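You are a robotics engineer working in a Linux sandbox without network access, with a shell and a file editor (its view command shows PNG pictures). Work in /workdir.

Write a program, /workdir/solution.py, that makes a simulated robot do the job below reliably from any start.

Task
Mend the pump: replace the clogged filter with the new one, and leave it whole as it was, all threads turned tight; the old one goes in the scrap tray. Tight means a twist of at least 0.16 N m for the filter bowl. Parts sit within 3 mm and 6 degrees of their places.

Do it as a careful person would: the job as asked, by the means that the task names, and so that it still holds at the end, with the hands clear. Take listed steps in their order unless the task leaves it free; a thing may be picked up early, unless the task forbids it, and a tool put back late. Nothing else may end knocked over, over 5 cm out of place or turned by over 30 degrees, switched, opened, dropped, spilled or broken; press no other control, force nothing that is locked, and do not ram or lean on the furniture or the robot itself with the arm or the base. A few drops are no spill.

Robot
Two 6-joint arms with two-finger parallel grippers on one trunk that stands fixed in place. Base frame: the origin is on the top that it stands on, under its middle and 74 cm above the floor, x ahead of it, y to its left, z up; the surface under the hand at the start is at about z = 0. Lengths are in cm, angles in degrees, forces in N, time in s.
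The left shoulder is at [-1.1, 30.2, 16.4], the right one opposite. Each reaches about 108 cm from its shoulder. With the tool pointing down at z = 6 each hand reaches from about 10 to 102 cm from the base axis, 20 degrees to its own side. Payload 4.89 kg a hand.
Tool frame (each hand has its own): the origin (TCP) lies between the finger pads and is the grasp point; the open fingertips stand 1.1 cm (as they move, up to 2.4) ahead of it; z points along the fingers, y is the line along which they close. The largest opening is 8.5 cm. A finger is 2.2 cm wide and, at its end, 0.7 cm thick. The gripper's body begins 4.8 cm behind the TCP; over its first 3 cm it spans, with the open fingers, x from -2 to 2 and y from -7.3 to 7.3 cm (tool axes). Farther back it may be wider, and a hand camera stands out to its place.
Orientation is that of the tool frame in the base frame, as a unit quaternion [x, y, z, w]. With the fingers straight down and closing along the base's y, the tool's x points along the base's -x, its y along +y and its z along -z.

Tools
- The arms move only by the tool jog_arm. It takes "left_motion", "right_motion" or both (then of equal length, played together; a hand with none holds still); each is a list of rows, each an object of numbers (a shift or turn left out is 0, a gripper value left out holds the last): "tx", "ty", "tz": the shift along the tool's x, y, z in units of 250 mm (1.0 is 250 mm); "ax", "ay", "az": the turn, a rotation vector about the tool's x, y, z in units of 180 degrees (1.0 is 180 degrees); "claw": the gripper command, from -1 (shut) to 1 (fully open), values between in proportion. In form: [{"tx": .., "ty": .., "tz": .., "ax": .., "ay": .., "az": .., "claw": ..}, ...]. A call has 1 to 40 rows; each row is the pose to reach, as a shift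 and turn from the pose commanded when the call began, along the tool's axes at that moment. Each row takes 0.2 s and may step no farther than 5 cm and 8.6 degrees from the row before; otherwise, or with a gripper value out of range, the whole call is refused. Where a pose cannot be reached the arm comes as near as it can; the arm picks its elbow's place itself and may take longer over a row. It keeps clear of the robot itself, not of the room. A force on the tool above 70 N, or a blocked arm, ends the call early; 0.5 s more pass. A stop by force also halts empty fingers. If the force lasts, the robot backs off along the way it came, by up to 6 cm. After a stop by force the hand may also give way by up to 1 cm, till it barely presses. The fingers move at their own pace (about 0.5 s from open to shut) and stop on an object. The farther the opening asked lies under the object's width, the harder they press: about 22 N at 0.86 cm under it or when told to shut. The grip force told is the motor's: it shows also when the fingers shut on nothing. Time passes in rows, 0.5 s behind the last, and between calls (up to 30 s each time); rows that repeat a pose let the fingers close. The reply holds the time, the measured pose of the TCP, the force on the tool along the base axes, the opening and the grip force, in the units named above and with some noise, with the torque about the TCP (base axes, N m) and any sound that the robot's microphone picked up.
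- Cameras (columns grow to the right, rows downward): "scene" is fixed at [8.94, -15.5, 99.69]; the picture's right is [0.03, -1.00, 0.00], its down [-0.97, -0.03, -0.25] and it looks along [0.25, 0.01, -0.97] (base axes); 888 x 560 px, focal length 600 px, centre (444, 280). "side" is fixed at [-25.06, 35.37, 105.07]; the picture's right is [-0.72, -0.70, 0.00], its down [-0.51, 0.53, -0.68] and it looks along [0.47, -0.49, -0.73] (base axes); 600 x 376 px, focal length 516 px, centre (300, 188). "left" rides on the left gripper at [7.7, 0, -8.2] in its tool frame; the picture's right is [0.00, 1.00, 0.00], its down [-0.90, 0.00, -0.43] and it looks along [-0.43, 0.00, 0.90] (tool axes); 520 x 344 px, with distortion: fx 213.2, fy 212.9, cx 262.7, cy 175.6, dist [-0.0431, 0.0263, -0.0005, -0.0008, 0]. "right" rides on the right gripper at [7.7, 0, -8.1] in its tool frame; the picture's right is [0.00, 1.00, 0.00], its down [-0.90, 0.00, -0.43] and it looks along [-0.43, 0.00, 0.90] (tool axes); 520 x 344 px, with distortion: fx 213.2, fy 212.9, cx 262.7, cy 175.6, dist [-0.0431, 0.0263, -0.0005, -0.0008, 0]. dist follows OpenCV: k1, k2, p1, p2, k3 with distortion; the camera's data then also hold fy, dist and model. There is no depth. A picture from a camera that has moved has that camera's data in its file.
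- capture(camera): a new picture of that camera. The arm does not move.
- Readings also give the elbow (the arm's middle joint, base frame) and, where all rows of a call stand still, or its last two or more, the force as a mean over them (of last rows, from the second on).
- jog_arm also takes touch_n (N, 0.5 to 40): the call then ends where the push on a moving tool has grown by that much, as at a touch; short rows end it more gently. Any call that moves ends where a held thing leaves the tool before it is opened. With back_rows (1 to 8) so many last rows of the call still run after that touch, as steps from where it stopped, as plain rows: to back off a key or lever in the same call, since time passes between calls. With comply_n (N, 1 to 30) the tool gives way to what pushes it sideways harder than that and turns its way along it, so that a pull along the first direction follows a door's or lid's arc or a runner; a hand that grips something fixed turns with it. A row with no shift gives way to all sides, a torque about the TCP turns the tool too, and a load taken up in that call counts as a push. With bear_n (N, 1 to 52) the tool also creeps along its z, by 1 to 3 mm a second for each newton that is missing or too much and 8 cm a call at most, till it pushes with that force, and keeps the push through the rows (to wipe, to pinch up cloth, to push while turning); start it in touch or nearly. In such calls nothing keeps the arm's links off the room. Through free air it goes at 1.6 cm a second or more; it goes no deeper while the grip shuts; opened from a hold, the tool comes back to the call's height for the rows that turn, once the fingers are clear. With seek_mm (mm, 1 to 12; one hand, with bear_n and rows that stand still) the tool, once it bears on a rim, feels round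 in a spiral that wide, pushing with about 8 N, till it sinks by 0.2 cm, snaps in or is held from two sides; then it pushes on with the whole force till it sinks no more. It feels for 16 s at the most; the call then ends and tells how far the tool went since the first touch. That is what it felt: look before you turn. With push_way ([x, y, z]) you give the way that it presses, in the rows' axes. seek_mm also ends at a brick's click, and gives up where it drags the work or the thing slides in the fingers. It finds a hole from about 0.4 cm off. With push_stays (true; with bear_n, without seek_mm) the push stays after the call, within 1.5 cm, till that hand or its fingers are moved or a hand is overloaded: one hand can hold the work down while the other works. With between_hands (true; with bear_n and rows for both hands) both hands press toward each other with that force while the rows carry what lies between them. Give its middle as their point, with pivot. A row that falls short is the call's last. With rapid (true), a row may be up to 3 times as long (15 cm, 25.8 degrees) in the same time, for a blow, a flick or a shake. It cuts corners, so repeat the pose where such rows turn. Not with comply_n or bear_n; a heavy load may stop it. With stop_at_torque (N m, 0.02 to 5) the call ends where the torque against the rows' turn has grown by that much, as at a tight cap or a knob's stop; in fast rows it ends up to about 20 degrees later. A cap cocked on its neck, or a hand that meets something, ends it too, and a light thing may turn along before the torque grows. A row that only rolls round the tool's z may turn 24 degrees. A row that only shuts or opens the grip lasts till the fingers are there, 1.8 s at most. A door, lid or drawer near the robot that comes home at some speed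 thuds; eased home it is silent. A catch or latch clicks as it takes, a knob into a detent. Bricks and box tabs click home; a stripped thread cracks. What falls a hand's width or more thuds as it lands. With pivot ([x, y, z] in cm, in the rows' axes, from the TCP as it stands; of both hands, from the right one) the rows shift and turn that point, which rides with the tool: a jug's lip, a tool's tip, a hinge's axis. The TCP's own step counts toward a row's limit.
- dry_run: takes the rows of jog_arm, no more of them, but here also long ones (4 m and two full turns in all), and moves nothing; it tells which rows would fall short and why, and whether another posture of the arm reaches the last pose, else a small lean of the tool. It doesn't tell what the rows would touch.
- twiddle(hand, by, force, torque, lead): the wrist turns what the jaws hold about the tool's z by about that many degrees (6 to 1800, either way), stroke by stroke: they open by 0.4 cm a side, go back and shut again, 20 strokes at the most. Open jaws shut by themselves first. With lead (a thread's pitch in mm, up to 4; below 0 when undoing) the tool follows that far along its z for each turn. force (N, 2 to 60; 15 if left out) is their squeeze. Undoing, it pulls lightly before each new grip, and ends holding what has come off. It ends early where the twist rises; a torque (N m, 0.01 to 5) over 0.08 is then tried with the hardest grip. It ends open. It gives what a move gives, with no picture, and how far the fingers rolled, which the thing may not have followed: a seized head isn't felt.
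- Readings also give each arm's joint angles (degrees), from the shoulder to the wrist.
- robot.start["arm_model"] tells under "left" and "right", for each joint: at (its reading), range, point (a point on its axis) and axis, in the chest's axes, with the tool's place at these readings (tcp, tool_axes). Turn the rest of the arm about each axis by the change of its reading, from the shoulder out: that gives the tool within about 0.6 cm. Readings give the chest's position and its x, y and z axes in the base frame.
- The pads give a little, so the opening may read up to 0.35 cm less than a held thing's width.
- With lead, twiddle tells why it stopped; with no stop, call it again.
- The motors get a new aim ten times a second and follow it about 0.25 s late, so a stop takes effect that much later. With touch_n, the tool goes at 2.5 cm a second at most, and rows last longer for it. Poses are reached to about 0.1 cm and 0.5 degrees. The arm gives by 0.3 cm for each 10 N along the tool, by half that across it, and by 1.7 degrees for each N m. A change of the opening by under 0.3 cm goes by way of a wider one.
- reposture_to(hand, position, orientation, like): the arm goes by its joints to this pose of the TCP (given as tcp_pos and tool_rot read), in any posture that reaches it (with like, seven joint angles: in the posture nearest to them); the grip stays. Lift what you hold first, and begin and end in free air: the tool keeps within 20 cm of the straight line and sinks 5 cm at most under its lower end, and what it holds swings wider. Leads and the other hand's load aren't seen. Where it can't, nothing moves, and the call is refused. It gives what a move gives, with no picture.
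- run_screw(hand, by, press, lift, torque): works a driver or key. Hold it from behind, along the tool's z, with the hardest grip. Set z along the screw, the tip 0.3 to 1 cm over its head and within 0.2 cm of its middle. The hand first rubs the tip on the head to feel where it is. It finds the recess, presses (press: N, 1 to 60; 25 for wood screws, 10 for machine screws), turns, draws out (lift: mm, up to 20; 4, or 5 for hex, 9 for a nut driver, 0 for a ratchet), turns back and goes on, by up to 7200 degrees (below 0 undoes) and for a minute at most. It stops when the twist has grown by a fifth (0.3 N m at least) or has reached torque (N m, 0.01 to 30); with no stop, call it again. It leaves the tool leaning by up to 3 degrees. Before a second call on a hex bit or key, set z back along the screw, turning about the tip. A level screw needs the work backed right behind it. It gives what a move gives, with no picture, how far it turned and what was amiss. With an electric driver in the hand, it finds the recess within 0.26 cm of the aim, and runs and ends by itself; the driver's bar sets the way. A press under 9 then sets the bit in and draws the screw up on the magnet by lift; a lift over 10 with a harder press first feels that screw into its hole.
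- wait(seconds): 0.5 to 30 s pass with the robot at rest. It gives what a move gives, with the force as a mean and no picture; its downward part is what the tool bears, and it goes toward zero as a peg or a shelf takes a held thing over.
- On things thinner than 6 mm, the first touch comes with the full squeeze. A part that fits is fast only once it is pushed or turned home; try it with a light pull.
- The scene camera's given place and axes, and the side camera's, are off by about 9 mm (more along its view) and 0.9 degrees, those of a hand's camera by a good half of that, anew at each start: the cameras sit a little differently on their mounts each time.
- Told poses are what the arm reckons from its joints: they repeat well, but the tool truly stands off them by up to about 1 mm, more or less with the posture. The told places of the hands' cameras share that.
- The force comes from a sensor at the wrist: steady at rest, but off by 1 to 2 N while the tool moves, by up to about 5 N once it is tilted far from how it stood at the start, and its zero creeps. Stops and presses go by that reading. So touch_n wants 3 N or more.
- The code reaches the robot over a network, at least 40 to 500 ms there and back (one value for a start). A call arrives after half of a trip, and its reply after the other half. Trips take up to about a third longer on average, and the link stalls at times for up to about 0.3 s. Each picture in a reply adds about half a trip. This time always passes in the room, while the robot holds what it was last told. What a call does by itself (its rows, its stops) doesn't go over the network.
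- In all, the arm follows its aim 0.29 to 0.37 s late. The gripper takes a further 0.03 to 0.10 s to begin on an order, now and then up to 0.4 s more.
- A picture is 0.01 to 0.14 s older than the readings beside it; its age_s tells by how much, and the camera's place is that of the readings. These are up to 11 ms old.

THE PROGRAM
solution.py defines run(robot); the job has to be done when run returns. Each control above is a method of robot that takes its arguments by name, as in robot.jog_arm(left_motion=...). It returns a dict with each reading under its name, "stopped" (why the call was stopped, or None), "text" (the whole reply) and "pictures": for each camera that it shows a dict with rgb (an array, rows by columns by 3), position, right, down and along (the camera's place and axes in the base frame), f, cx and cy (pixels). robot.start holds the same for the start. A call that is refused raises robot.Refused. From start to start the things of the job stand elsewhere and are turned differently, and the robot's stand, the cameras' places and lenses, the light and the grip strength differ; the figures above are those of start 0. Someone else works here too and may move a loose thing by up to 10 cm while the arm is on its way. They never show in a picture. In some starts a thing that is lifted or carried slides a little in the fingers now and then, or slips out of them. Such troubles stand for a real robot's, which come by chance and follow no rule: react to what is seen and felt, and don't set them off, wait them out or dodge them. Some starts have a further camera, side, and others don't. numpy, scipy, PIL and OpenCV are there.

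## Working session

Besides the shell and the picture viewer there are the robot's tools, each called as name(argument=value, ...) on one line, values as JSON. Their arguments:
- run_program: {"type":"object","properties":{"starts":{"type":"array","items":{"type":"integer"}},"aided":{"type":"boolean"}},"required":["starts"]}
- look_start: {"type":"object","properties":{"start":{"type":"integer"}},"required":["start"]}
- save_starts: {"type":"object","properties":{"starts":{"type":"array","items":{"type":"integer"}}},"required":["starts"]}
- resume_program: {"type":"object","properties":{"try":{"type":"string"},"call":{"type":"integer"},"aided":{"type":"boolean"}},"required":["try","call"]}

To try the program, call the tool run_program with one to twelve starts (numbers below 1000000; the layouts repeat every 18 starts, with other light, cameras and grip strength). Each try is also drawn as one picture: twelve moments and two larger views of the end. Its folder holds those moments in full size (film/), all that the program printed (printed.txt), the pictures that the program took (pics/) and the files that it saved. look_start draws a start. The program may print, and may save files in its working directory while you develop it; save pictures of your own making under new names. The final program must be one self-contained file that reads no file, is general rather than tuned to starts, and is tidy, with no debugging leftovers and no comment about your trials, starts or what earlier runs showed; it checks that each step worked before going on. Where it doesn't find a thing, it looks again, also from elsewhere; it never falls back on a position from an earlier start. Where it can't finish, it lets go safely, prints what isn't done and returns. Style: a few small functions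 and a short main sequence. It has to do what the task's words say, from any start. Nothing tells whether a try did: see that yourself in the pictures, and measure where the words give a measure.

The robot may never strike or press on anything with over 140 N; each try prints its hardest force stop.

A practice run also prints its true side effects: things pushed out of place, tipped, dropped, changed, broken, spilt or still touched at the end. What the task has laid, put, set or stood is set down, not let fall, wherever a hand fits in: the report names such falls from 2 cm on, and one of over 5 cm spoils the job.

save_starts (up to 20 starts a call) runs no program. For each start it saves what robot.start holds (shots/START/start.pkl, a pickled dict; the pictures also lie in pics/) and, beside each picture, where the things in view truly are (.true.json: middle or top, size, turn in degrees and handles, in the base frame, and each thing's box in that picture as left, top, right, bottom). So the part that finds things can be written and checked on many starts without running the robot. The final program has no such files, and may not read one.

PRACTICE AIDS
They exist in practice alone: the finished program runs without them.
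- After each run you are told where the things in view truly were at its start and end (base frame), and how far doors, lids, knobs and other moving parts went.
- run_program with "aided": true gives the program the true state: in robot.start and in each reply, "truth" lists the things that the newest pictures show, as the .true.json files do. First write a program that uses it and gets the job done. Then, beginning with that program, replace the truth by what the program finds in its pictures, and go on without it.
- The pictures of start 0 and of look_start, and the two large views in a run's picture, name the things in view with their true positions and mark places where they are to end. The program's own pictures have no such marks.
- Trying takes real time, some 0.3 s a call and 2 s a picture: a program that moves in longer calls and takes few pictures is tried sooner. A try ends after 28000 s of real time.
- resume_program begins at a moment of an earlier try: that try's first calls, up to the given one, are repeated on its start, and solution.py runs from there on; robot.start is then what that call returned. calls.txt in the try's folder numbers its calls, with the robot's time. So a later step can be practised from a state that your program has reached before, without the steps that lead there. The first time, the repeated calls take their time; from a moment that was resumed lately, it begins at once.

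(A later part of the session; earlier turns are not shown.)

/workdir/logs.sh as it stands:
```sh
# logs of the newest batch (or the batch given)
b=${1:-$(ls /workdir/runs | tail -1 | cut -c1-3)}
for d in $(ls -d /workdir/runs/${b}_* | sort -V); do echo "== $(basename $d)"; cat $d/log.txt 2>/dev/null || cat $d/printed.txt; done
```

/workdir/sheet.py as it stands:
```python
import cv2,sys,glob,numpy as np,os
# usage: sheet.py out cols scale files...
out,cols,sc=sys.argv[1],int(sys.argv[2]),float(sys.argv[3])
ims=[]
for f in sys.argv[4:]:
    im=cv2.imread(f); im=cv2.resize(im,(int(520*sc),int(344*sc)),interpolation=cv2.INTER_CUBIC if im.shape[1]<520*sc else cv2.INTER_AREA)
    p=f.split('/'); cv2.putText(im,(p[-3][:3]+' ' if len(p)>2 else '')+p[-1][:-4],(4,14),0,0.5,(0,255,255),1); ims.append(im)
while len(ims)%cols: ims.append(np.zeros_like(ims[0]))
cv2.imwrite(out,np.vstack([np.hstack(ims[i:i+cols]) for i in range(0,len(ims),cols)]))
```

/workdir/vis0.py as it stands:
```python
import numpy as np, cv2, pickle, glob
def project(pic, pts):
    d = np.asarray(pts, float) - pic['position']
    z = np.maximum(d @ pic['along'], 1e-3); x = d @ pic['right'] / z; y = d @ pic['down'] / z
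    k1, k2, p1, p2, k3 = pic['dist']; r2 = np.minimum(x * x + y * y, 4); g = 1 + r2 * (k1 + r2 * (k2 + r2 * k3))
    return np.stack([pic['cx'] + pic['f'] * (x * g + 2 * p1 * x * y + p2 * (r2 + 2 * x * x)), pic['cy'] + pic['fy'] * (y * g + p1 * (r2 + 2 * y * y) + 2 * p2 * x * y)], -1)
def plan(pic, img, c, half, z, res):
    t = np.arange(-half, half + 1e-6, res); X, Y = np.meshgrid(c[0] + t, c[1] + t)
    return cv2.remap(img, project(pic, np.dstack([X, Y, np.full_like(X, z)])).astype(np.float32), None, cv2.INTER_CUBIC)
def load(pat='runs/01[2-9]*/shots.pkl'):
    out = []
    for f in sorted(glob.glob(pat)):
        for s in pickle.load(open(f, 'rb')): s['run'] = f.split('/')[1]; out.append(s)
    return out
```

View /workdir/my/a.png

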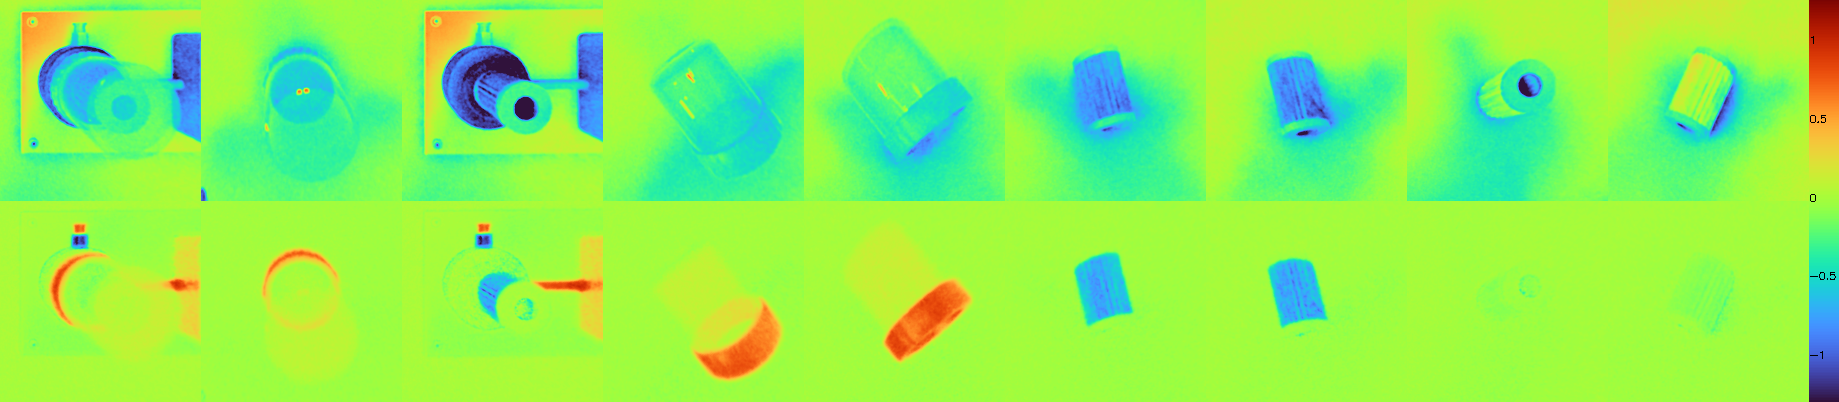

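```bash
cd /workdir; cat > vis1.py <<'E'
import numpy as np, cv2
from collections import namedtuple
from vis0 import project
Part = namedtuple('Part', 'name length radius mark weights pieces')
def filter_part(name, pleats):
    cap, bore = (-0.1, 0), (-1.2, 0)
    return Part(name, 4.4, 1.4, 4.4, (1, 1), [(0, 0, 0.62, bore, 1), (0, 0.3, 1.4, cap, 1), (0.3, 4.1, 1.38, pleats, 1), (4.1, 4.4, 1.4, cap, 1), (4.4, 4.4, 0.62, bore, 1)])
NEW = filter_part('new filter', (0.3, -0.05))
OLD = filter_part('clogged filter', (-0.5, -0.7))
BOWL = Part('filter bowl', 6.3, 2.6, 1.4, (0.2, 1.5), [(0, 0, 2.2, (-0.3, 0.1), 0.5), (0, 1.4, 2.62, (-0.2, 0.85), 1), (1.4, 1.4, 2.2, (-0.4, 0.0), 0.9), (1.4, 6.3, 2.45, (-0.1, 0.2), 0.5)])
UP = np.array([0., 0., 1.])
def shades(rgb):
    c = rgb / np.median(rgb[:230], axis=(0, 1)) + 0.15
    return np.dstack([np.log(c.mean(2) / 1.15), np.log(c[..., 2] / c[..., 0])]).astype(np.float32)
def plan_view(pic, image, centre, n, res):
    t = np.arange(-n, n + 1) * res
    x, y = np.meshgrid(centre[0] + t, centre[1] + t)
    return cv2.remap(image, project(pic, np.dstack([x, y, np.full_like(x, centre[2])])).astype(np.float32), None, cv2.INTER_LINEAR)
RING = np.c_[np.cos(np.arange(32) * np.pi / 16), np.sin(np.arange(32) * np.pi / 16)]
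def sketch(part, middle, axis, eye, level, res):
    foot = middle - axis * part.length / 2
    ring = RING @ np.linalg.svd(axis[None])[2][1:]
    outlines = []
    for lo, hi, radius, shade, opacity in sorted(part.pieces, key=lambda p: -abs((p[0] + p[1]) / 2 - (eye - foot) @ axis) * 0 - np.sign((eye - foot) @ axis - (p[0] + p[1]) / 2) ** 0 * abs((p[0] + p[1]) / 2 - (eye - foot) @ axis)):
        rays = np.vstack([foot + axis * h + ring * radius for h in (lo, hi)]) - eye
        points = eye + rays * ((level - eye[2]) / rays[:, 2:]) - middle
        outlines.append((points[:, :2] / res, shade, opacity))
    n = int(max(np.abs(o[0]).max() for o in outlines) + 0.6 / res) + 1
    canvas = np.zeros((2 * n + 1, 2 * n + 1, 2), np.float32); cover = np.zeros(canvas.shape[:2], np.float32)
    for points, shade, opacity in outlines:
        fine = np.zeros((4 * (2 * n + 1),) * 2, np.uint8)
        cv2.fillConvexPoly(fine, cv2.convexHull(np.round(((points + n) * 4 + 1.5) * 16).astype(np.int32)), 255, shift=4)
        inside = cv2.resize(fine, cover.shape, interpolation=cv2.INTER_AREA) / np.float32(255)
        canvas += (np.float32(shade) - canvas) * (inside * opacity)[..., None]
        cover = np.maximum(cover, inside)
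    window = (cv2.GaussianBlur(cover, (0, 0), 0.3 / res) > 0.05).astype(np.float32)
    return cv2.GaussianBlur(canvas, (0, 0), 0.7), window / window.sum()
Seen = namedtuple('Seen', 'score middle axis')
def match(pic, part, middle, axis, reach):
    eye = pic['position']
    level = middle[2] + abs(axis[2]) * (part.mark - part.length / 2)
    res = max((middle - eye) @ pic['along'], 10) / pic['f']
    model, window = sketch(part, middle, axis, eye, level, res)
    m = int(reach / res) + 2
    view = plan_view(pic, pic['shades'], [*middle[:2], level], len(window) // 2 + m, res)
    both = spread = 0
    for k, weight in enumerate(part.weights):
        v, t = view[..., k] * weight, model[..., k] * weight
        t = t - (t * window).sum()
        both += cv2.matchTemplate(v, t * window, cv2.TM_CCORR)
        spread += cv2.matchTemplate(v * v, window, cv2.TM_CCORR) - cv2.matchTemplate(v, window, cv2.TM_CCORR) ** 2 + (t * t * window).sum()
    score = 2 * both / spread
    r, c = np.array(np.unravel_index(score[1:-1, 1:-1].argmax(), (2 * m - 1, 2 * m - 1))) + 1
    top = lambda a, b, c: np.clip((a - c) / min(2 * (a - 2 * b + c), -1e-9), -0.5, 0.5)
    shift = np.array([c + top(*score[r, c - 1:c + 2]) - m, r + top(*score[r - 1:r + 2, c]) - m, 0]) * res
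    return Seen(float(score[r, c]), middle + shift, axis)
def level_axis(deg): return np.array([np.cos(np.radians(deg)), np.sin(np.radians(deg)), 0])
def best_pose(pic, part, xy, reach, floor=0.0, fallen=True):
    poses = [(part.length / 2, UP)]
    if fallen:
        poses += [(part.radius, level_axis(a)) for a in range(0, 360 if part is BOWL else 180, 15)]
        if part is BOWL: poses.append((part.length / 2, -UP))
    seen = max((match(pic, part, np.r_[xy, floor + z], axis, reach) for z, axis in poses), key=lambda s: s.score)
    for _ in range(2): seen = match(pic, part, seen.middle, seen.axis, 0.5)
    return seen
E
cat > ev1.py <<'E'
from vis0 import *
from vis1 import *
from scipy.spatial.transform import Rotation as Rot
import time,sys
np.set_printoptions(linewidth=250, precision=2, suppress=True)
P={p.name:p for p in (NEW,OLD,BOWL)}
for s in load():
    pic=s['pic']; pic['shades']=shades(pic['rgb'])
    if s['tag'] in ('collar','bowl','old') or s['tag'].startswith(('look','lying')):
        n={'collar':'filter bowl','bowl':'filter bowl','old':'clogged filter'}.get(s['tag'],s['tag'].split(' ',1)[-1])
        t=s['truth'][n]; c=np.array(t['centre']); fl=t['foot_top_z'][0] if t['tilt']<20 else 0
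        if np.linalg.norm(c[:2]-s['pos'][:2])>3: continue
        t0=time.time(); r=best_pose(pic,P[n],c[:2]+[.6,-.4],2,fl); dt=time.time()-t0
        up=best_pose(pic,P[n],c[:2],2,fl,False)
        ly=max(match(pic,P[n],np.r_[c[:2],fl+P[n].radius],level_axis(a),2).score for a in range(0,360,15))
        e=Rot.from_quat(s['rot']).inv().apply(r.middle-c)[:2]
        oth=[round(best_pose(pic,p,c[:2],2,fl).score,2) for p in P.values() if p.name!=n]
        print(s['run'][-2:],f"{s['tag']:21s} tilt {t['tilt']:2.0f} score {r.score:.2f} up {up.score:.2f} lying {ly:.2f} others {oth} axis {r.axis} err(tool) {e} {dt:.2f}s")
E
python3 ev1.py
```

```text
20 collar                tilt  0 score 0.63 up 0.63 lying 0.36 others [0.31, 0.44] axis [0. 0. 1.] err(tool) [-0.27 -0.07] 0.45s
20 collar                tilt  0 score 0.59 up 0.59 lying 0.36 others [0.46, 0.44] axis [0. 0. 1.] err(tool) [-0.48 -0.17] 0.45s
20 bowl                  tilt  0 score 0.82 up 0.82 lying 0.24 others [0.25, 0.43] axis [0. 0. 1.] err(tool) [-0.4  -0.08] 0.44s
20 old                   tilt  0 score 0.61 up 0.61 lying 0.43 others [0.36, 0.48] axis [0. 0. 1.] err(tool) [-0.39 -0.19] 0.11s
20 old                   tilt  0 score 0.62 up 0.62 lying 0.48 others [0.34, 0.53] axis [0. 0. 1.] err(tool) [-0.69 -0.15] 0.12s
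20 look filter bowl      tilt  0 score 0.75 up 0.75 lying 0.27 others [0.28, 0.35] axis [0. 0. 1.] err(tool) [-0.48 -0.32] 0.41s
20 lying filter bowl     tilt 93 score 0.92 up 0.28 lying 0.92 others [0.3, 0.32] axis [-0. -1.  0.] err(tool) [-0.53 -0.17] 0.39s
20 lying filter bowl     tilt 93 score 0.89 up 0.49 lying 0.86 others [0.24, 0.37] axis [-0. -1.  0.] err(tool) [-0.69  0.02] 0.46s
20 look clogged filter   tilt  0 score 0.60 up 0.60 lying 0.44 others [0.35, 0.35] axis [0. 0. 1.] err(tool) [-0.67 -0.29] 0.16s
20 lying clogged filter  tilt 90 score 0.81 up 0.37 lying 0.80 others [0.37, 0.26] axis [0.71 0.71 0.  ] err(tool) [-0.42 -0.04] 0.15s
20 lying clogged filter  tilt 90 score 0.84 up 0.43 lying 0.84 others [0.23, 0.25] axis [0.71 0.71 0.  ] err(tool) [-0.58 -0.24] 0.15s
20 look new filter       tilt  0 score 0.84 up 0.84 lying 0.22 others [0.45, 0.06] axis [0. 0. 1.] err(tool) [-0.45 -0.34] 0.15s
20 lying new filter      tilt 90 score 0.80 up 0.45 lying 0.79 others [0.29, 0.07] axis [0.5  0.87 0.  ] err(tool) [-0.3 -0.3] 0.11s
20 lying new filter      tilt 90 score 0.80 up 0.61 lying 0.80 others [0.31, 0.09] axis [0.5  0.87 0.  ] err(tool) [-0.28 -0.2 ] 0.12s
25 collar                tilt  0 score 0.57 up 0.57 lying 0.34 others [0.4, 0.4] axis [0. 0. 1.] err(tool) [-0.26 -0.23] 0.37s
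25 collar                tilt  0 score 0.60 up 0.60 lying 0.32 others [0.39, 0.37] axis [0. 0. 1.] err(tool) [-0.49 -0.3 ] 0.36s
25 bowl                  tilt  0 score 0.82 up 0.82 lying 0.24 others [0.29, 0.38] axis [0. 0. 1.] err(tool) [-0.38 -0.16] 0.36s
25 old                   tilt  0 score 0.58 up 0.58 lying 0.42 others [0.34, 0.43] axis [0. 0. 1.] err(tool) [-0.21 -0.27] 0.12s
25 old                   tilt  0 score 0.58 up 0.58 lying 0.46 others [0.34, 0.27] axis [0. 0. 1.] err(tool) [-0.41 -0.25] 0.12s
25 look filter bowl      tilt  0 score 0.76 up 0.76 lying 0.27 others [0.28, 0.31] axis [0. 0. 1.] err(tool) [-0.41 -0.4 ] 0.34s
25 lying filter bowl     tilt 93 score 0.89 up 0.29 lying 0.90 others [0.3, 0.25] axis [-0.71 -0.71  0.  ] err(tool) [-0.05  0.01] 0.34s
25 lying filter bowl     tilt 93 score 0.90 up 0.44 lying 0.88 others [0.29, 0.32] axis [-0.5  -0.87  0.  ] err(tool) [-0.69 -0.3 ] 0.34s
25 look clogged filter   tilt  0 score 0.57 up 0.57 lying 0.46 others [0.32, 0.34] axis [0. 0. 1.] err(tool) [-0.38 -0.35] 0.12s
25 lying clogged filter  tilt 90 score 0.84 up 0.40 lying 0.83 others [0.27, 0.38] axis [0.26 0.97 0.  ] err(tool) [-0.26 -0.33] 0.11s
25 lying clogged filter  tilt 90 score 0.86 up 0.50 lying 0.85 others [0.32, 0.25] axis [0.26 0.97 0.  ] err(tool) [-0.37 -0.26] 0.11s
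25 look new filter       tilt  0 score 0.73 up 0.73 lying 0.20 others [0.48, 0.07] axis [0. 0. 1.] err(tool) [-0.28 -0.33] 0.12s
25 lying new filter      tilt 90 score 0.61 up 0.54 lying 0.61 others [0.38, 0.1] axis [-0.26  0.97  0.  ] err(tool) [-0.73 -0.76] 0.11s
25 lying new filter      tilt 90 score 0.80 up 0.39 lying 0.80 others [0.24, 0.08] axis [-0.5   0.87  0.  ] err(tool) [-0.15 -0.24] 0.11s
27 collar                tilt  0 score 0.64 up 0.64 lying 0.40 others [0.29, 0.41] axis [0. 0. 1.] err(tool) [-0.35  0.44] 0.37s
27 collar                tilt  0 score 0.60 up 0.61 lying 0.33 others [0.42, 0.45] axis [0. 0. 1.] err(tool) [-0.54  0.49] 0.33s
27 bowl                  tilt  0 score 0.73 up 0.73 lying 0.21 others [0.34, 0.41] axis [0. 0. 1.] err(tool) [-0.45  0.42] 0.39s
27 old                   tilt  0 score 0.62 up 0.62 lying 0.45 others [0.35, 0.48] axis [0. 0. 1.] err(tool) [-0.55  0.34] 0.12s
27 old                   tilt  0 score 0.62 up 0.62 lying 0.49 others [0.34, 0.28] axis [0. 0. 1.] err(tool) [-0.7   0.55] 0.12s
27 look filter bowl      tilt  0 score 0.76 up 0.76 lying 0.26 others [0.2, 0.39] axis [0. 0. 1.] err(tool) [-0.57  0.42] 0.32s
27 lying filter bowl     tilt 93 score 0.90 up 0.36 lying 0.89 others [0.2, 0.32] axis [-0.71 -0.71  0.  ] err(tool) [-0.91  0.65] 0.37s
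27 lying filter bowl     tilt 93 score 0.90 up 0.28 lying 0.91 others [0.28, 0.28] axis [-0.71 -0.71  0.  ] err(tool) [-0.83  0.51] 0.39s
27 look clogged filter   tilt  0 score 0.61 up 0.61 lying 0.43 others [0.35, 0.31] axis [0. 0. 1.] err(tool) [-0.75  0.41] 0.14s
27 lying clogged filter  tilt 90 score 0.86 up 0.50 lying 0.85 others [0.24, 0.26] axis [0.5  0.87 0.  ] err(tool) [-0.49  0.25] 0.11s
27 lying clogged filter  tilt 90 score 0.85 up 0.46 lying 0.84 others [0.29, 0.25] axis [0.5  0.87 0.  ] err(tool) [-0.57  0.26] 0.11s
27 look new filter       tilt  0 score 0.84 up 0.84 lying 0.37 others [0.44, 0.25] axis [0. 0. 1.] err(tool) [-0.59  0.45] 0.12s
27 look new filter       tilt  0 score 0.85 up 0.85 lying 0.30 others [0.47, 0.17] axis [0. 0. 1.] err(tool) [-0.6   0.33] 0.12s
27 lying new filter      tilt  0 score 0.72 up 0.72 lying 0.36 others [0.61, 0.09] axis [0. 0. 1.] err(tool) [-0.7   0.51] 0.12s
27 lying new filter      tilt  0 score 0.79 up 0.79 lying 0.35 others [0.57, 0.07] axis [0. 0. 1.] err(tool) [-0.68  0.32] 0.12s
```

run_program(starts=[18,19,23,24,26,28,34,35], aided=true)

```text
start 18: the program ran to its end; ended at 182 s after 97 calls; force stops 0; side effects: none; picture: runs/013_start18/film.png
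truly, at the start (base frame, cm): new filter middle [27.6, -3.3, 2.2], turned -149.0 degrees; filter bowl middle [27.5, -16.0, 6.2], turned -90.0 degrees; clogged filter middle [27.5, -16.0, 6.1], turned -90.0 degrees; pump scrap top [29.5, -40.7, 0.4], turned -69.0 degrees; safety goggles middle [64.5, -66.0, 3.7], turned -100.0 degrees; leaflet middle [63.1, -14.3, 13.3], turned -94.0 degrees; scrap tray middle [29.5, -40.7, 1.6], turned -69.0 degrees; bolt middle [10.5, 4.0, 0.9], turned -98.0 degrees
truly, at the end (base frame, cm): new filter middle [24.7, -1.0, 1.4], turned 146.0 degrees; filter bowl middle [40.6, 2.5, 2.6], turned -45.0 degrees; clogged filter middle [33.4, 13.1, 1.4], turned 166.0 degrees; pump scrap top [29.5, -40.7, 0.4], turned -69.0 degrees; bolt middle [10.5, 4.0, 0.9], turned -98.0 degrees; leaflet middle [63.1, -14.3, 13.3], turned -94.0 degrees

start 19: the program ran to its end; ended at 149 s after 78 calls; force stops 0; side effects: none; picture: runs/013_start19/film.png
truly, at the start (base frame, cm): new filter middle [30.4, -24.3, 2.2], turned -99.0 degrees; filter bowl middle [27.5, -16.0, 6.2], turned -90.0 degrees; clogged filter middle [27.5, -16.0, 6.1], turned -90.0 degrees; pump scrap top [35.6, -37.5, 0.4], turned -108.0 degrees; safety goggles middle [64.5, -66.0, 3.7], turned -100.0 degrees; scrap tray middle [35.6, -37.5, 1.6], turned -108.0 degrees; leaflet middle [62.7, -12.2, 13.3], turned -90.0 degrees
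truly, at the end (base frame, cm): new filter middle [30.4, -24.3, 2.2], turned -99.0 degrees; filter bowl middle [40.4, 2.6, 2.5], turned -30.0 degrees; clogged filter middle [32.8, 13.3, 1.4], turned 3.0 degrees; pump scrap top [35.6, -37.5, 0.4], turned -108.0 degrees; bolt middle [10.5, 4.0, 0.9], turned -98.0 degrees; leaflet middle [62.7, -12.2, 13.3], turned -90.0 degrees

start 23: the program ran to its end; ended at 160 s after 78 calls; force stops 0; side effects: none; picture: runs/013_start23/film.png
truly, at the start (base frame, cm): new filter middle [23.6, -23.8, 2.2], turned -32.0 degrees; filter bowl middle [27.5, -16.0, 6.2], turned -90.0 degrees; clogged filter middle [27.5, -16.0, 6.1], turned -90.0 degrees; pump scrap top [26.6, -36.8, 0.4], turned -111.0 degrees; safety goggles middle [64.5, -66.0, 3.7], turned -100.0 degrees; leaflet middle [60.5, -20.6, 13.3], turned -95.0 degrees; scrap tray middle [26.6, -36.8, 1.6], turned -111.0 degrees
truly, at the end (base frame, cm): new filter middle [23.6, -23.8, 2.2], turned -32.0 degrees; filter bowl middle [38.7, 2.2, 2.5], turned 17.0 degrees; clogged filter middle [33.1, 13.3, 1.4], turned -9.0 degrees; pump scrap top [26.6, -36.8, 0.4], turned -111.0 degrees; bolt middle [10.5, 4.0, 0.9], turned -98.0 degrees; leaflet middle [60.5, -20.6, 13.3], turned -95.0 degrees

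start 24: the program ran to its end; ended at 176 s after 97 calls; force stops 0; side effects: none; picture: runs/013_start24/film.png
truly, at the start (base frame, cm): new filter middle [18.5, -10.6, 2.2], turned -126.0 degrees; filter bowl middle [27.5, -16.0, 6.2], turned -90.0 degrees; clogged filter middle [27.5, -16.0, 6.1], turned -90.0 degrees; pump scrap top [36.4, -38.9, 0.4], turned -97.0 degrees; leaflet middle [61.5, -24.7, 13.3], turned -92.0 degrees; scrap tray middle [36.4, -38.9, 1.6], turned -97.0 degrees; safety goggles middle [64.5, -66.0, 3.7], turned -100.0 degrees; torch middle [64.5, 32.0, 2.2], turned -76.0 degrees
truly, at the end (base frame, cm): new filter middle [23.5, -0.9, 1.4], turned -156.0 degrees; filter bowl middle [40.2, 2.9, 2.5], turned -12.0 degrees; clogged filter middle [32.8, 13.2, 1.4], turned -154.0 degrees; pump scrap top [36.4, -38.9, 0.4], turned -97.0 degrees; bolt middle [10.5, 4.0, 0.9], turned -98.0 degrees; leaflet middle [61.5, -24.7, 13.3], turned -92.0 degrees

start 26: the program ran to its end; ended at 201 s after 101 calls; force stops 0; side effects: none; picture: runs/013_start26/film.png
truly, at the start (base frame, cm): new filter middle [19.6, -5.0, 2.2], turned 159.0 degrees; filter bowl middle [27.5, -16.0, 6.2], turned -90.0 degrees; clogged filter middle [27.5, -16.0, 6.1], turned -90.0 degrees; pump scrap top [29.9, -37.7, 0.4], turned -75.0 degrees; leaflet middle [61.4, -15.1, 13.3], turned -95.0 degrees; safety goggles middle [64.5, -66.0, 3.7], turned -100.0 degrees; scrap tray middle [29.9, -37.7, 1.6], turned -75.0 degrees; bolt middle [10.5, 4.0, 0.9], turned -98.0 degrees
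truly, at the end (base frame, cm): new filter middle [23.9, -0.8, 1.4], turned 11.0 degrees; filter bowl middle [40.7, 2.6, 2.6], turned -48.0 degrees; clogged filter middle [32.8, 13.2, 1.4], turned 8.0 degrees; pump scrap top [29.9, -37.7, 0.4], turned -75.0 degrees; bolt middle [10.5, 4.0, 0.9], turned -98.0 degrees; leaflet middle [61.4, -15.1, 13.3], turned -95.0 degrees

start 28: the program ran to its end; ended at 149 s after 78 calls; force stops 0; side effects: none; picture: runs/013_start28/film.png
truly, at the start (base frame, cm): new filter middle [14.4, -14.1, 2.2], turned -171.0 degrees; filter bowl middle [27.5, -16.0, 6.2], turned -90.0 degrees; clogged filter middle [27.5, -16.0, 6.1], turned -90.0 degrees; pump scrap top [35.2, -37.3, 0.4], turned -126.0 degrees; leaflet middle [60.8, -12.7, 13.3], turned -92.0 degrees; safety goggles middle [64.5, -66.0, 3.7], turned -100.0 degrees; scrap tray middle [35.2, -37.3, 1.6], turned -126.0 degrees; torch middle [64.5, 32.0, 2.2], turned -76.0 degrees
truly, at the end (base frame, cm): new filter middle [14.4, -14.1, 2.2], turned -171.0 degrees; filter bowl middle [38.6, 0.6, 2.5], turned 27.0 degrees; clogged filter middle [32.4, 13.0, 1.4], turned -157.0 degrees; pump scrap top [35.2, -37.3, 0.4], turned -126.0 degrees; bolt middle [10.5, 4.0, 0.9], turned -98.0 degrees; leaflet middle [60.8, -12.7, 13.3], turned -92.0 degrees

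start 34: the program ran to its end; ended at 201 s after 97 calls; force stops 0; side effects: none; picture: runs/013_start34/film.png
truly, at the start (base frame, cm): new filter middle [15.4, 5.8, 2.2], turned 12.0 degrees; filter bowl middle [27.5, -16.0, 6.2], turned -90.0 degrees; clogged filter middle [27.5, -16.0, 6.1], turned -90.0 degrees; pump scrap top [28.1, -35.9, 0.4], turned -59.0 degrees; leaflet middle [61.2, -3.6, 13.3], turned -94.0 degrees; safety goggles middle [64.5, -66.0, 3.7], turned -100.0 degrees; scrap tray middle [28.1, -35.9, 1.6], turned -59.0 degrees
truly, at the end (base frame, cm): new filter middle [24.8, -1.2, 1.4], turned -50.0 degrees; filter bowl middle [39.5, 2.8, 2.6], turned 11.0 degrees; clogged filter middle [33.9, 12.9, 1.4], turned -54.0 degrees; pump scrap top [28.1, -35.9, 0.4], turned -59.0 degrees; bolt middle [10.5, 4.0, 0.9], turned -98.0 degrees; leaflet middle [61.2, -3.6, 13.3], turned -94.0 degrees

start 35: the program ran to its end; ended at 141 s after 78 calls; force stops 0; side effects: none; picture: runs/013_start35/film.png
truly, at the start (base frame, cm): new filter middle [43.3, -28.5, 2.2], turned -154.0 degrees; filter bowl middle [27.5, -16.0, 6.2], turned -90.0 degrees; clogged filter middle [27.5, -16.0, 6.1], turned -90.0 degrees; pump scrap top [24.9, -36.6, 0.4], turned -91.0 degrees; safety goggles middle [64.5, -66.0, 3.7], turned -100.0 degrees; leaflet middle [61.4, -9.6, 13.3], turned -96.0 degrees; scrap tray middle [24.9, -36.6, 1.6], turned -91.0 degrees; bolt middle [10.5, 4.0, 0.9], turned -98.0 degrees
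truly, at the end (base frame, cm): new filter middle [43.3, -28.5, 2.2], turned -154.0 degrees; filter bowl middle [39.5, 2.8, 2.5], turned 29.0 degrees; clogged filter middle [33.7, 12.6, 1.4], turned 135.0 degrees; pump scrap top [24.9, -36.6, 0.4], turned -91.0 degrees; bolt middle [10.5, 4.0, 0.9], turned -98.0 degrees; leaflet middle [61.4, -9.6, 13.3], turned -96.0 degrees
```

```bash
cd /workdir; sh logs.sh | grep -E '==|STOP|SOUND|Error|tilt 0->0' | cut -c1-170; python3 sheet.py my/a.png 4 0.93 $(for d in runs/013_*; do ls $d/pics/*left.png | tail -2 | head -1; done)
```

```text
== 013_start18
== 013_start19
== 013_start23
   [24 54s] filter bowl: [27.5, -16.0, 12.7]->[31.9, -0.1, 12.4] tilt 0->0 in hand [0.0, -0.0, 1.3]->[0.1, 0.0, 1.6] open 4.8->4.8
== 013_start24
== 013_start26
   [38 79s] filter bowl: [32.0, 0.0, 3.2]->[26.7, 6.0, 3.2] tilt 0->0 in hand [0.0, -0.0, 12.7]->[7.8, -1.6, 8.0] open 8.51->8.51
== 013_start28
== 013_start34
== 013_start35
```

View /workdir/my/a.png

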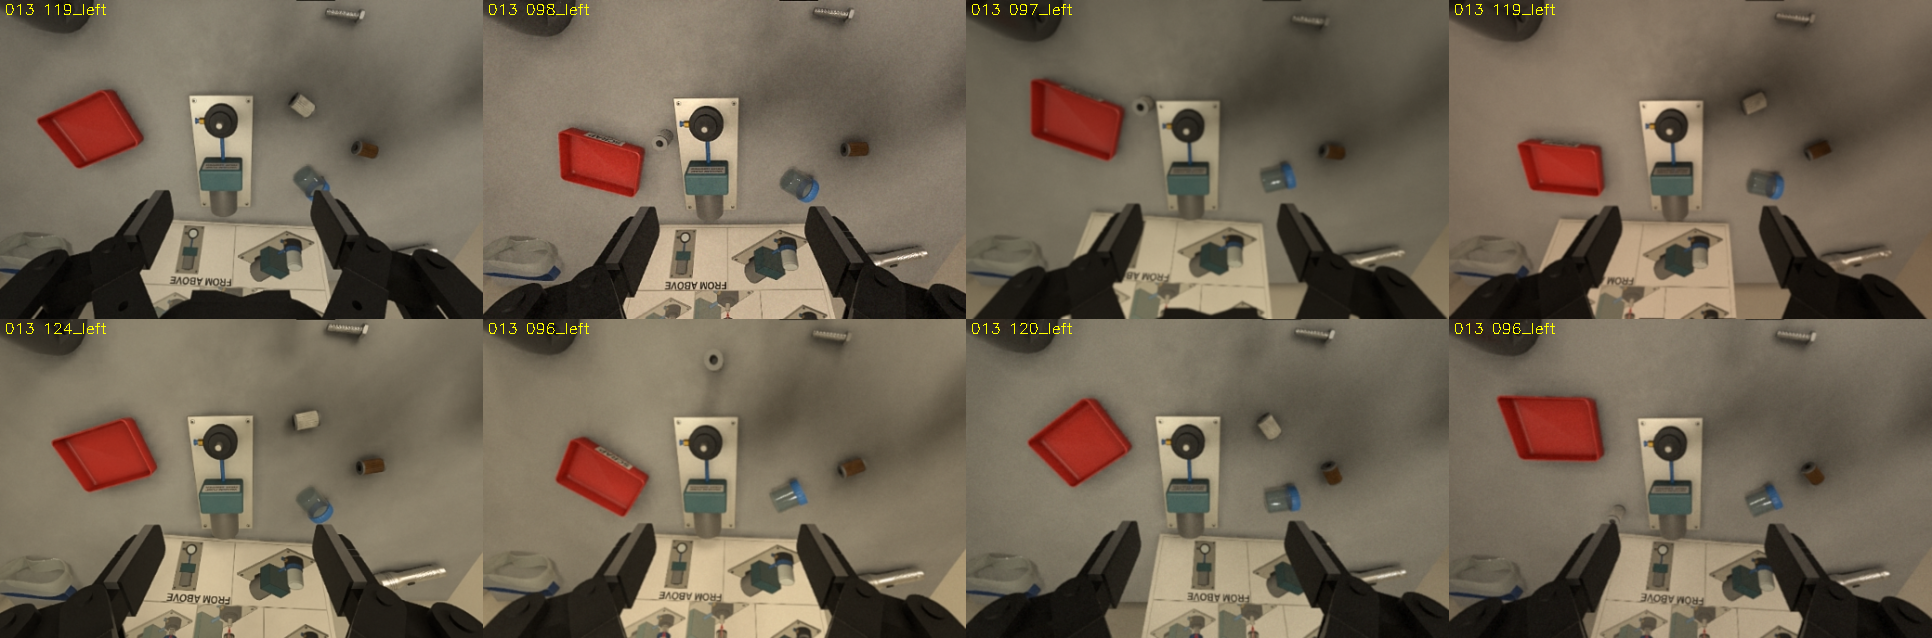

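```bash
cd /workdir && ls && cat lib2.py && cat spy.py && cat vis0.py && cat vis1.py && cat ev1.py
```

```text
__pycache__
aided_v0.py
dump.py
ev1.py
last.sh
lib.py
lib2.py
logs.sh
my
pics
runs
sheet.py
shots
solution.py
spy.py
start0
vis0.py
vis1.py
import numpy as np, pickle
from scipy.spatial.transform import Rotation as Rot
def attitude(yaw, pitch=0.0):
    return Rot.from_euler('ZY', [yaw, 180 + pitch], degrees=True)
class Arm:
    def __init__(s, robot, side):
        s.robot, s.side, s.state = robot, side, robot.start
        s.yaw = s.pitch = 0.0
    def read(s, k): return np.array(s.state[f'{s.side}_{k}'], float)
    @property
    def pos(s): return s.read('tcp_pos')
    def jog(s, rows, **kw):
        s.state = s.robot.jog_arm(**{s.side + '_motion': rows}, **kw); return s.state['stopped']
    def go(s, pos, yaw=None, pitch=None, step=3.5, hold=1, **kw):
        a = np.r_[s.pos, s.yaw, s.pitch]
        b = np.r_[pos, s.yaw if yaw is None else yaw, s.pitch if pitch is None else pitch]
        n = int(np.ceil(max(np.linalg.norm((b - a)[:3]) / step, np.linalg.norm((b - a)[3:]) / 7.5, 1)))
        way = list(np.linspace(a, b, n + 1)[1:]) + [b] * hold
        for i in range(0, len(way), 40):
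            back = Rot.from_quat(s.read('tool_rot')).inv()
            rows = [dict(zip(('tx', 'ty', 'tz', 'ax', 'ay', 'az'), np.r_[back.apply(p[:3] - s.pos) / 25, (back * attitude(*p[3:])).as_rotvec() / np.pi].tolist())) for p in way[i:i + 40]]
            if s.jog(rows, **kw): break
        s.yaw, s.pitch = b[3:]
        return s.state['stopped']
    def roll(s, deg, lead=0.3, step=20, hold=0, **kw):
        n = int(np.ceil(abs(deg) / step)); s.yaw -= deg
        return s.jog([{'az': deg * k / n / 180, 'tz': lead * deg / 360 * k / n / 25} for k in list(range(1, n + 1)) + [n] * hold], **kw)
    def grip(s, w):
        return s.jog([{'claw': float(np.clip(w / 4.25 - 1, -1, 1))}])
"""Development only: wraps the robot, keeps the newest truth, and logs unexpected motion of things."""
import numpy as np
from scipy.spatial.transform import Rotation as Rot
WATCH = ('new filter', 'filter bowl', 'clogged filter', 'scrap tray')
class Spy:
    def __init__(s, robot):
        s._r = robot; s.start = robot.start; s.Refused = robot.Refused; s.T = {}; s.prev = {}; s.n = 0; s.pose = None; s.t = 0
        s._note(robot.start, 'start')
    def _note(s, rep, name):
        if 'left_tcp_pos' in rep:
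            s.pose = (np.array(rep['left_tcp_pos']), Rot.from_quat(rep['left_tool_rot'])); s.t = rep['time_s']; s.op = rep['left_opening']
        st = rep.get('stopped')
        if st and 'as much as was asked' not in st and 'torque' not in st: print(f'   [{s.n} {s.t:.0f}s] STOP', st[:230])
        for k in rep:
            if 'sound' in k or 'heard' in k or 'mic' in k: print(f'   [{s.n} {s.t:.0f}s] SOUND', k, rep[k])
        for t in rep.get('truth') or []:
            s.T[t['name']] = t
            if t['name'] not in WATCH or s.pose is None: continue
            c = np.array(t['centre']); loc = s.pose[1].inv().apply(c - s.pose[0])
            if t['name'] in s.prev:
                c0, loc0, tilt0, op0 = s.prev[t['name']]
                moved = np.linalg.norm(c - c0) > 0.25; slid = np.linalg.norm(loc - loc0) > 0.22
                if (moved and slid) or abs(t['tilt'] - tilt0) > 2:
                    print(f"   [{s.n} {s.t:.0f}s] {t['name']}: {c0.tolist()}->{c.tolist()} tilt {tilt0}->{t['tilt']} in hand {loc0.round(1).tolist()}->{loc.round(1).tolist()} open {op0}->{s.op}")
            s.prev[t['name']] = (c, loc, t['tilt'], s.op)
    def __getattr__(s, name):
        f = getattr(s._r, name)
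        def g(*a, **k):
            rep = f(*a, **k); s.n += 1
            if isinstance(rep, dict) and name != 'dry_run': s._note(rep, name)
            return rep
        return g
import numpy as np, cv2, pickle, glob
def project(pic, pts):
    d = np.asarray(pts, float) - pic['position']
    z = np.maximum(d @ pic['along'], 1e-3); x = d @ pic['right'] / z; y = d @ pic['down'] / z
    k1, k2, p1, p2, k3 = pic['dist']; r2 = np.minimum(x * x + y * y, 4); g = 1 + r2 * (k1 + r2 * (k2 + r2 * k3))
    return np.stack([pic['cx'] + pic['f'] * (x * g + 2 * p1 * x * y + p2 * (r2 + 2 * x * x)), pic['cy'] + pic['fy'] * (y * g + p1 * (r2 + 2 * y * y) + 2 * p2 * x * y)], -1)
def plan(pic, img, c, half, z, res):
    t = np.arange(-half, half + 1e-6, res); X, Y = np.meshgrid(c[0] + t, c[1] + t)
    return cv2.remap(img, project(pic, np.dstack([X, Y, np.full_like(X, z)])).astype(np.float32), None, cv2.INTER_CUBIC)
def load(pat='runs/01[2-9]*/shots.pkl'):
    out = []
    for f in sorted(glob.glob(pat)):
        for s in pickle.load(open(f, 'rb')): s['run'] = f.split('/')[1]; out.append(s)
    return out
import numpy as np, cv2
from collections import namedtuple
from vis0 import project
Part = namedtuple('Part', 'name length radius mark weights pieces')
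def filter_part(name, pleats):
    cap, bore = (-0.1, 0), (-1.2, 0)
    return Part(name, 4.4, 1.4, 4.4, (1, 1), [(0, 0, 0.62, bore, 1), (0, 0.3, 1.4, cap, 1), (0.3, 4.1, 1.38, pleats, 1), (4.1, 4.4, 1.4, cap, 1), (4.4, 4.4, 0.62, bore, 1)])
NEW = filter_part('new filter', (0.3, -0.05))
OLD = filter_part('clogged filter', (-0.5, -0.7))
BOWL = Part('filter bowl', 6.3, 2.6, 1.4, (0.2, 1.5), [(0, 0, 2.2, (-0.3, 0.1), 0.5), (0, 1.4, 2.62, (-0.2, 0.85), 1), (1.4, 1.4, 2.2, (-0.4, 0.0), 0.9), (1.4, 6.3, 2.45, (-0.1, 0.2), 0.5)])
UP = np.array([0., 0., 1.])
def shades(rgb):
    c = rgb / np.median(rgb[:230], axis=(0, 1)) + 0.15
    return np.dstack([np.log(c.mean(2) / 1.15), np.log(c[..., 2] / c[..., 0])]).astype(np.float32)
def plan_view(pic, image, centre, n, res):
    t = np.arange(-n, n + 1) * res
    x, y = np.meshgrid(centre[0] + t, centre[1] + t)
    return cv2.remap(image, project(pic, np.dstack([x, y, np.full_like(x, centre[2])])).astype(np.float32), None, cv2.INTER_LINEAR)
RING = np.c_[np.cos(np.arange(32) * np.pi / 16), np.sin(np.arange(32) * np.pi / 16)]
def sketch(part, middle, axis, eye, level, res):
    foot = middle - axis * part.length / 2
    ring = RING @ np.linalg.svd(axis[None])[2][1:]
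    outlines = []
    for lo, hi, radius, shade, opacity in sorted(part.pieces, key=lambda p: -abs((p[0] + p[1]) / 2 - (eye - foot) @ axis) * 0 - np.sign((eye - foot) @ axis - (p[0] + p[1]) / 2) ** 0 * abs((p[0] + p[1]) / 2 - (eye - foot) @ axis)):
        rays = np.vstack([foot + axis * h + ring * radius for h in (lo, hi)]) - eye
        points = eye + rays * ((level - eye[2]) / rays[:, 2:]) - middle
        outlines.append((points[:, :2] / res, shade, opacity))
    n = int(max(np.abs(o[0]).max() for o in outlines) + 0.6 / res) + 1
    canvas = np.zeros((2 * n + 1, 2 * n + 1, 2), np.float32); cover = np.zeros(canvas.shape[:2], np.float32)
    for points, shade, opacity in outlines:
        fine = np.zeros((4 * (2 * n + 1),) * 2, np.uint8)
        cv2.fillConvexPoly(fine, cv2.convexHull(np.round(((points + n) * 4 + 1.5) * 16).astype(np.int32)), 255, shift=4)
        inside = cv2.resize(fine, cover.shape, interpolation=cv2.INTER_AREA) / np.float32(255)
        canvas += (np.float32(shade) - canvas) * (inside * opacity)[..., None]
        cover = np.maximum(cover, inside)
    window = (cv2.GaussianBlur(cover, (0, 0), 0.3 / res) > 0.05).astype(np.float32)
    return cv2.GaussianBlur(canvas, (0, 0), 0.7), window / window.sum()
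Seen = namedtuple('Seen', 'score middle axis')
def match(pic, part, middle, axis, reach):
    eye = pic['position']
    level = middle[2] + abs(axis[2]) * (part.mark - part.length / 2)
    res = max((middle - eye) @ pic['along'], 10) / pic['f']
    model, window = sketch(part, middle, axis, eye, level, res)
    m = int(reach / res) + 2
    view = plan_view(pic, pic['shades'], [*middle[:2], level], len(window) // 2 + m, res)
    both = spread = 0
    for k, weight in enumerate(part.weights):
        v, t = view[..., k] * weight, model[..., k] * weight
        t = t - (t * window).sum()
        both += cv2.matchTemplate(v, t * window, cv2.TM_CCORR)
        spread += cv2.matchTemplate(v * v, window, cv2.TM_CCORR) - cv2.matchTemplate(v, window, cv2.TM_CCORR) ** 2 + (t * t * window).sum()
    score = 2 * both / spread
    r, c = np.array(np.unravel_index(score[1:-1, 1:-1].argmax(), (2 * m - 1, 2 * m - 1))) + 1
    top = lambda a, b, c: np.clip((a - c) / min(2 * (a - 2 * b + c), -1e-9), -0.5, 0.5)
    shift = np.array([c + top(*score[r, c - 1:c + 2]) - m, r + top(*score[r - 1:r + 2, c]) - m, 0]) * res
    return Seen(float(score[r, c]), middle + shift, axis)
def level_axis(deg): return np.array([np.cos(np.radians(deg)), np.sin(np.radians(deg)), 0])
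def best_pose(pic, part, xy, reach, floor=0.0, fallen=True):
    poses = [(part.length / 2, UP)]
    if fallen:
        poses += [(part.radius, level_axis(a)) for a in range(0, 360 if part is BOWL else 180, 15)]
        if part is BOWL: poses.append((part.length / 2, -UP))
    seen = max((match(pic, part, np.r_[xy, floor + z], axis, reach) for z, axis in poses), key=lambda s: s.score)
    for _ in range(2): seen = match(pic, part, seen.middle, seen.axis, 0.5)
    return seen
from vis0 import *
from vis1 import *
from scipy.spatial.transform import Rotation as Rot
import time,sys
np.set_printoptions(linewidth=250, precision=2, suppress=True)
P={p.name:p for p in (NEW,OLD,BOWL)}
for s in load():
    pic=s['pic']; pic['shades']=shades(pic['rgb'])
    if s['tag'] in ('collar','bowl','old') or s['tag'].startswith(('look','lying')):
        n={'collar':'filter bowl','bowl':'filter bowl','old':'clogged filter'}.get(s['tag'],s['tag'].split(' ',1)[-1])
        t=s['truth'][n]; c=np.array(t['centre']); fl=t['foot_top_z'][0] if t['tilt']<20 else 0
        if np.linalg.norm(c[:2]-s['pos'][:2])>3: continue
        t0=time.time(); r=best_pose(pic,P[n],c[:2]+[.6,-.4],2,fl); dt=time.time()-t0
        up=best_pose(pic,P[n],c[:2],2,fl,False)
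        ly=max(match(pic,P[n],np.r_[c[:2],fl+P[n].radius],level_axis(a),2).score for a in range(0,360,15))
        e=Rot.from_quat(s['rot']).inv().apply(r.middle-c)[:2]
        oth=[round(best_pose(pic,p,c[:2],2,fl).score,2) for p in P.values() if p.name!=n]
        print(s['run'][-2:],f"{s['tag']:21s} tilt {t['tilt']:2.0f} score {r.score:.2f} up {up.score:.2f} lying {ly:.2f} others {oth} axis {r.axis} err(tool) {e} {dt:.2f}s")
```

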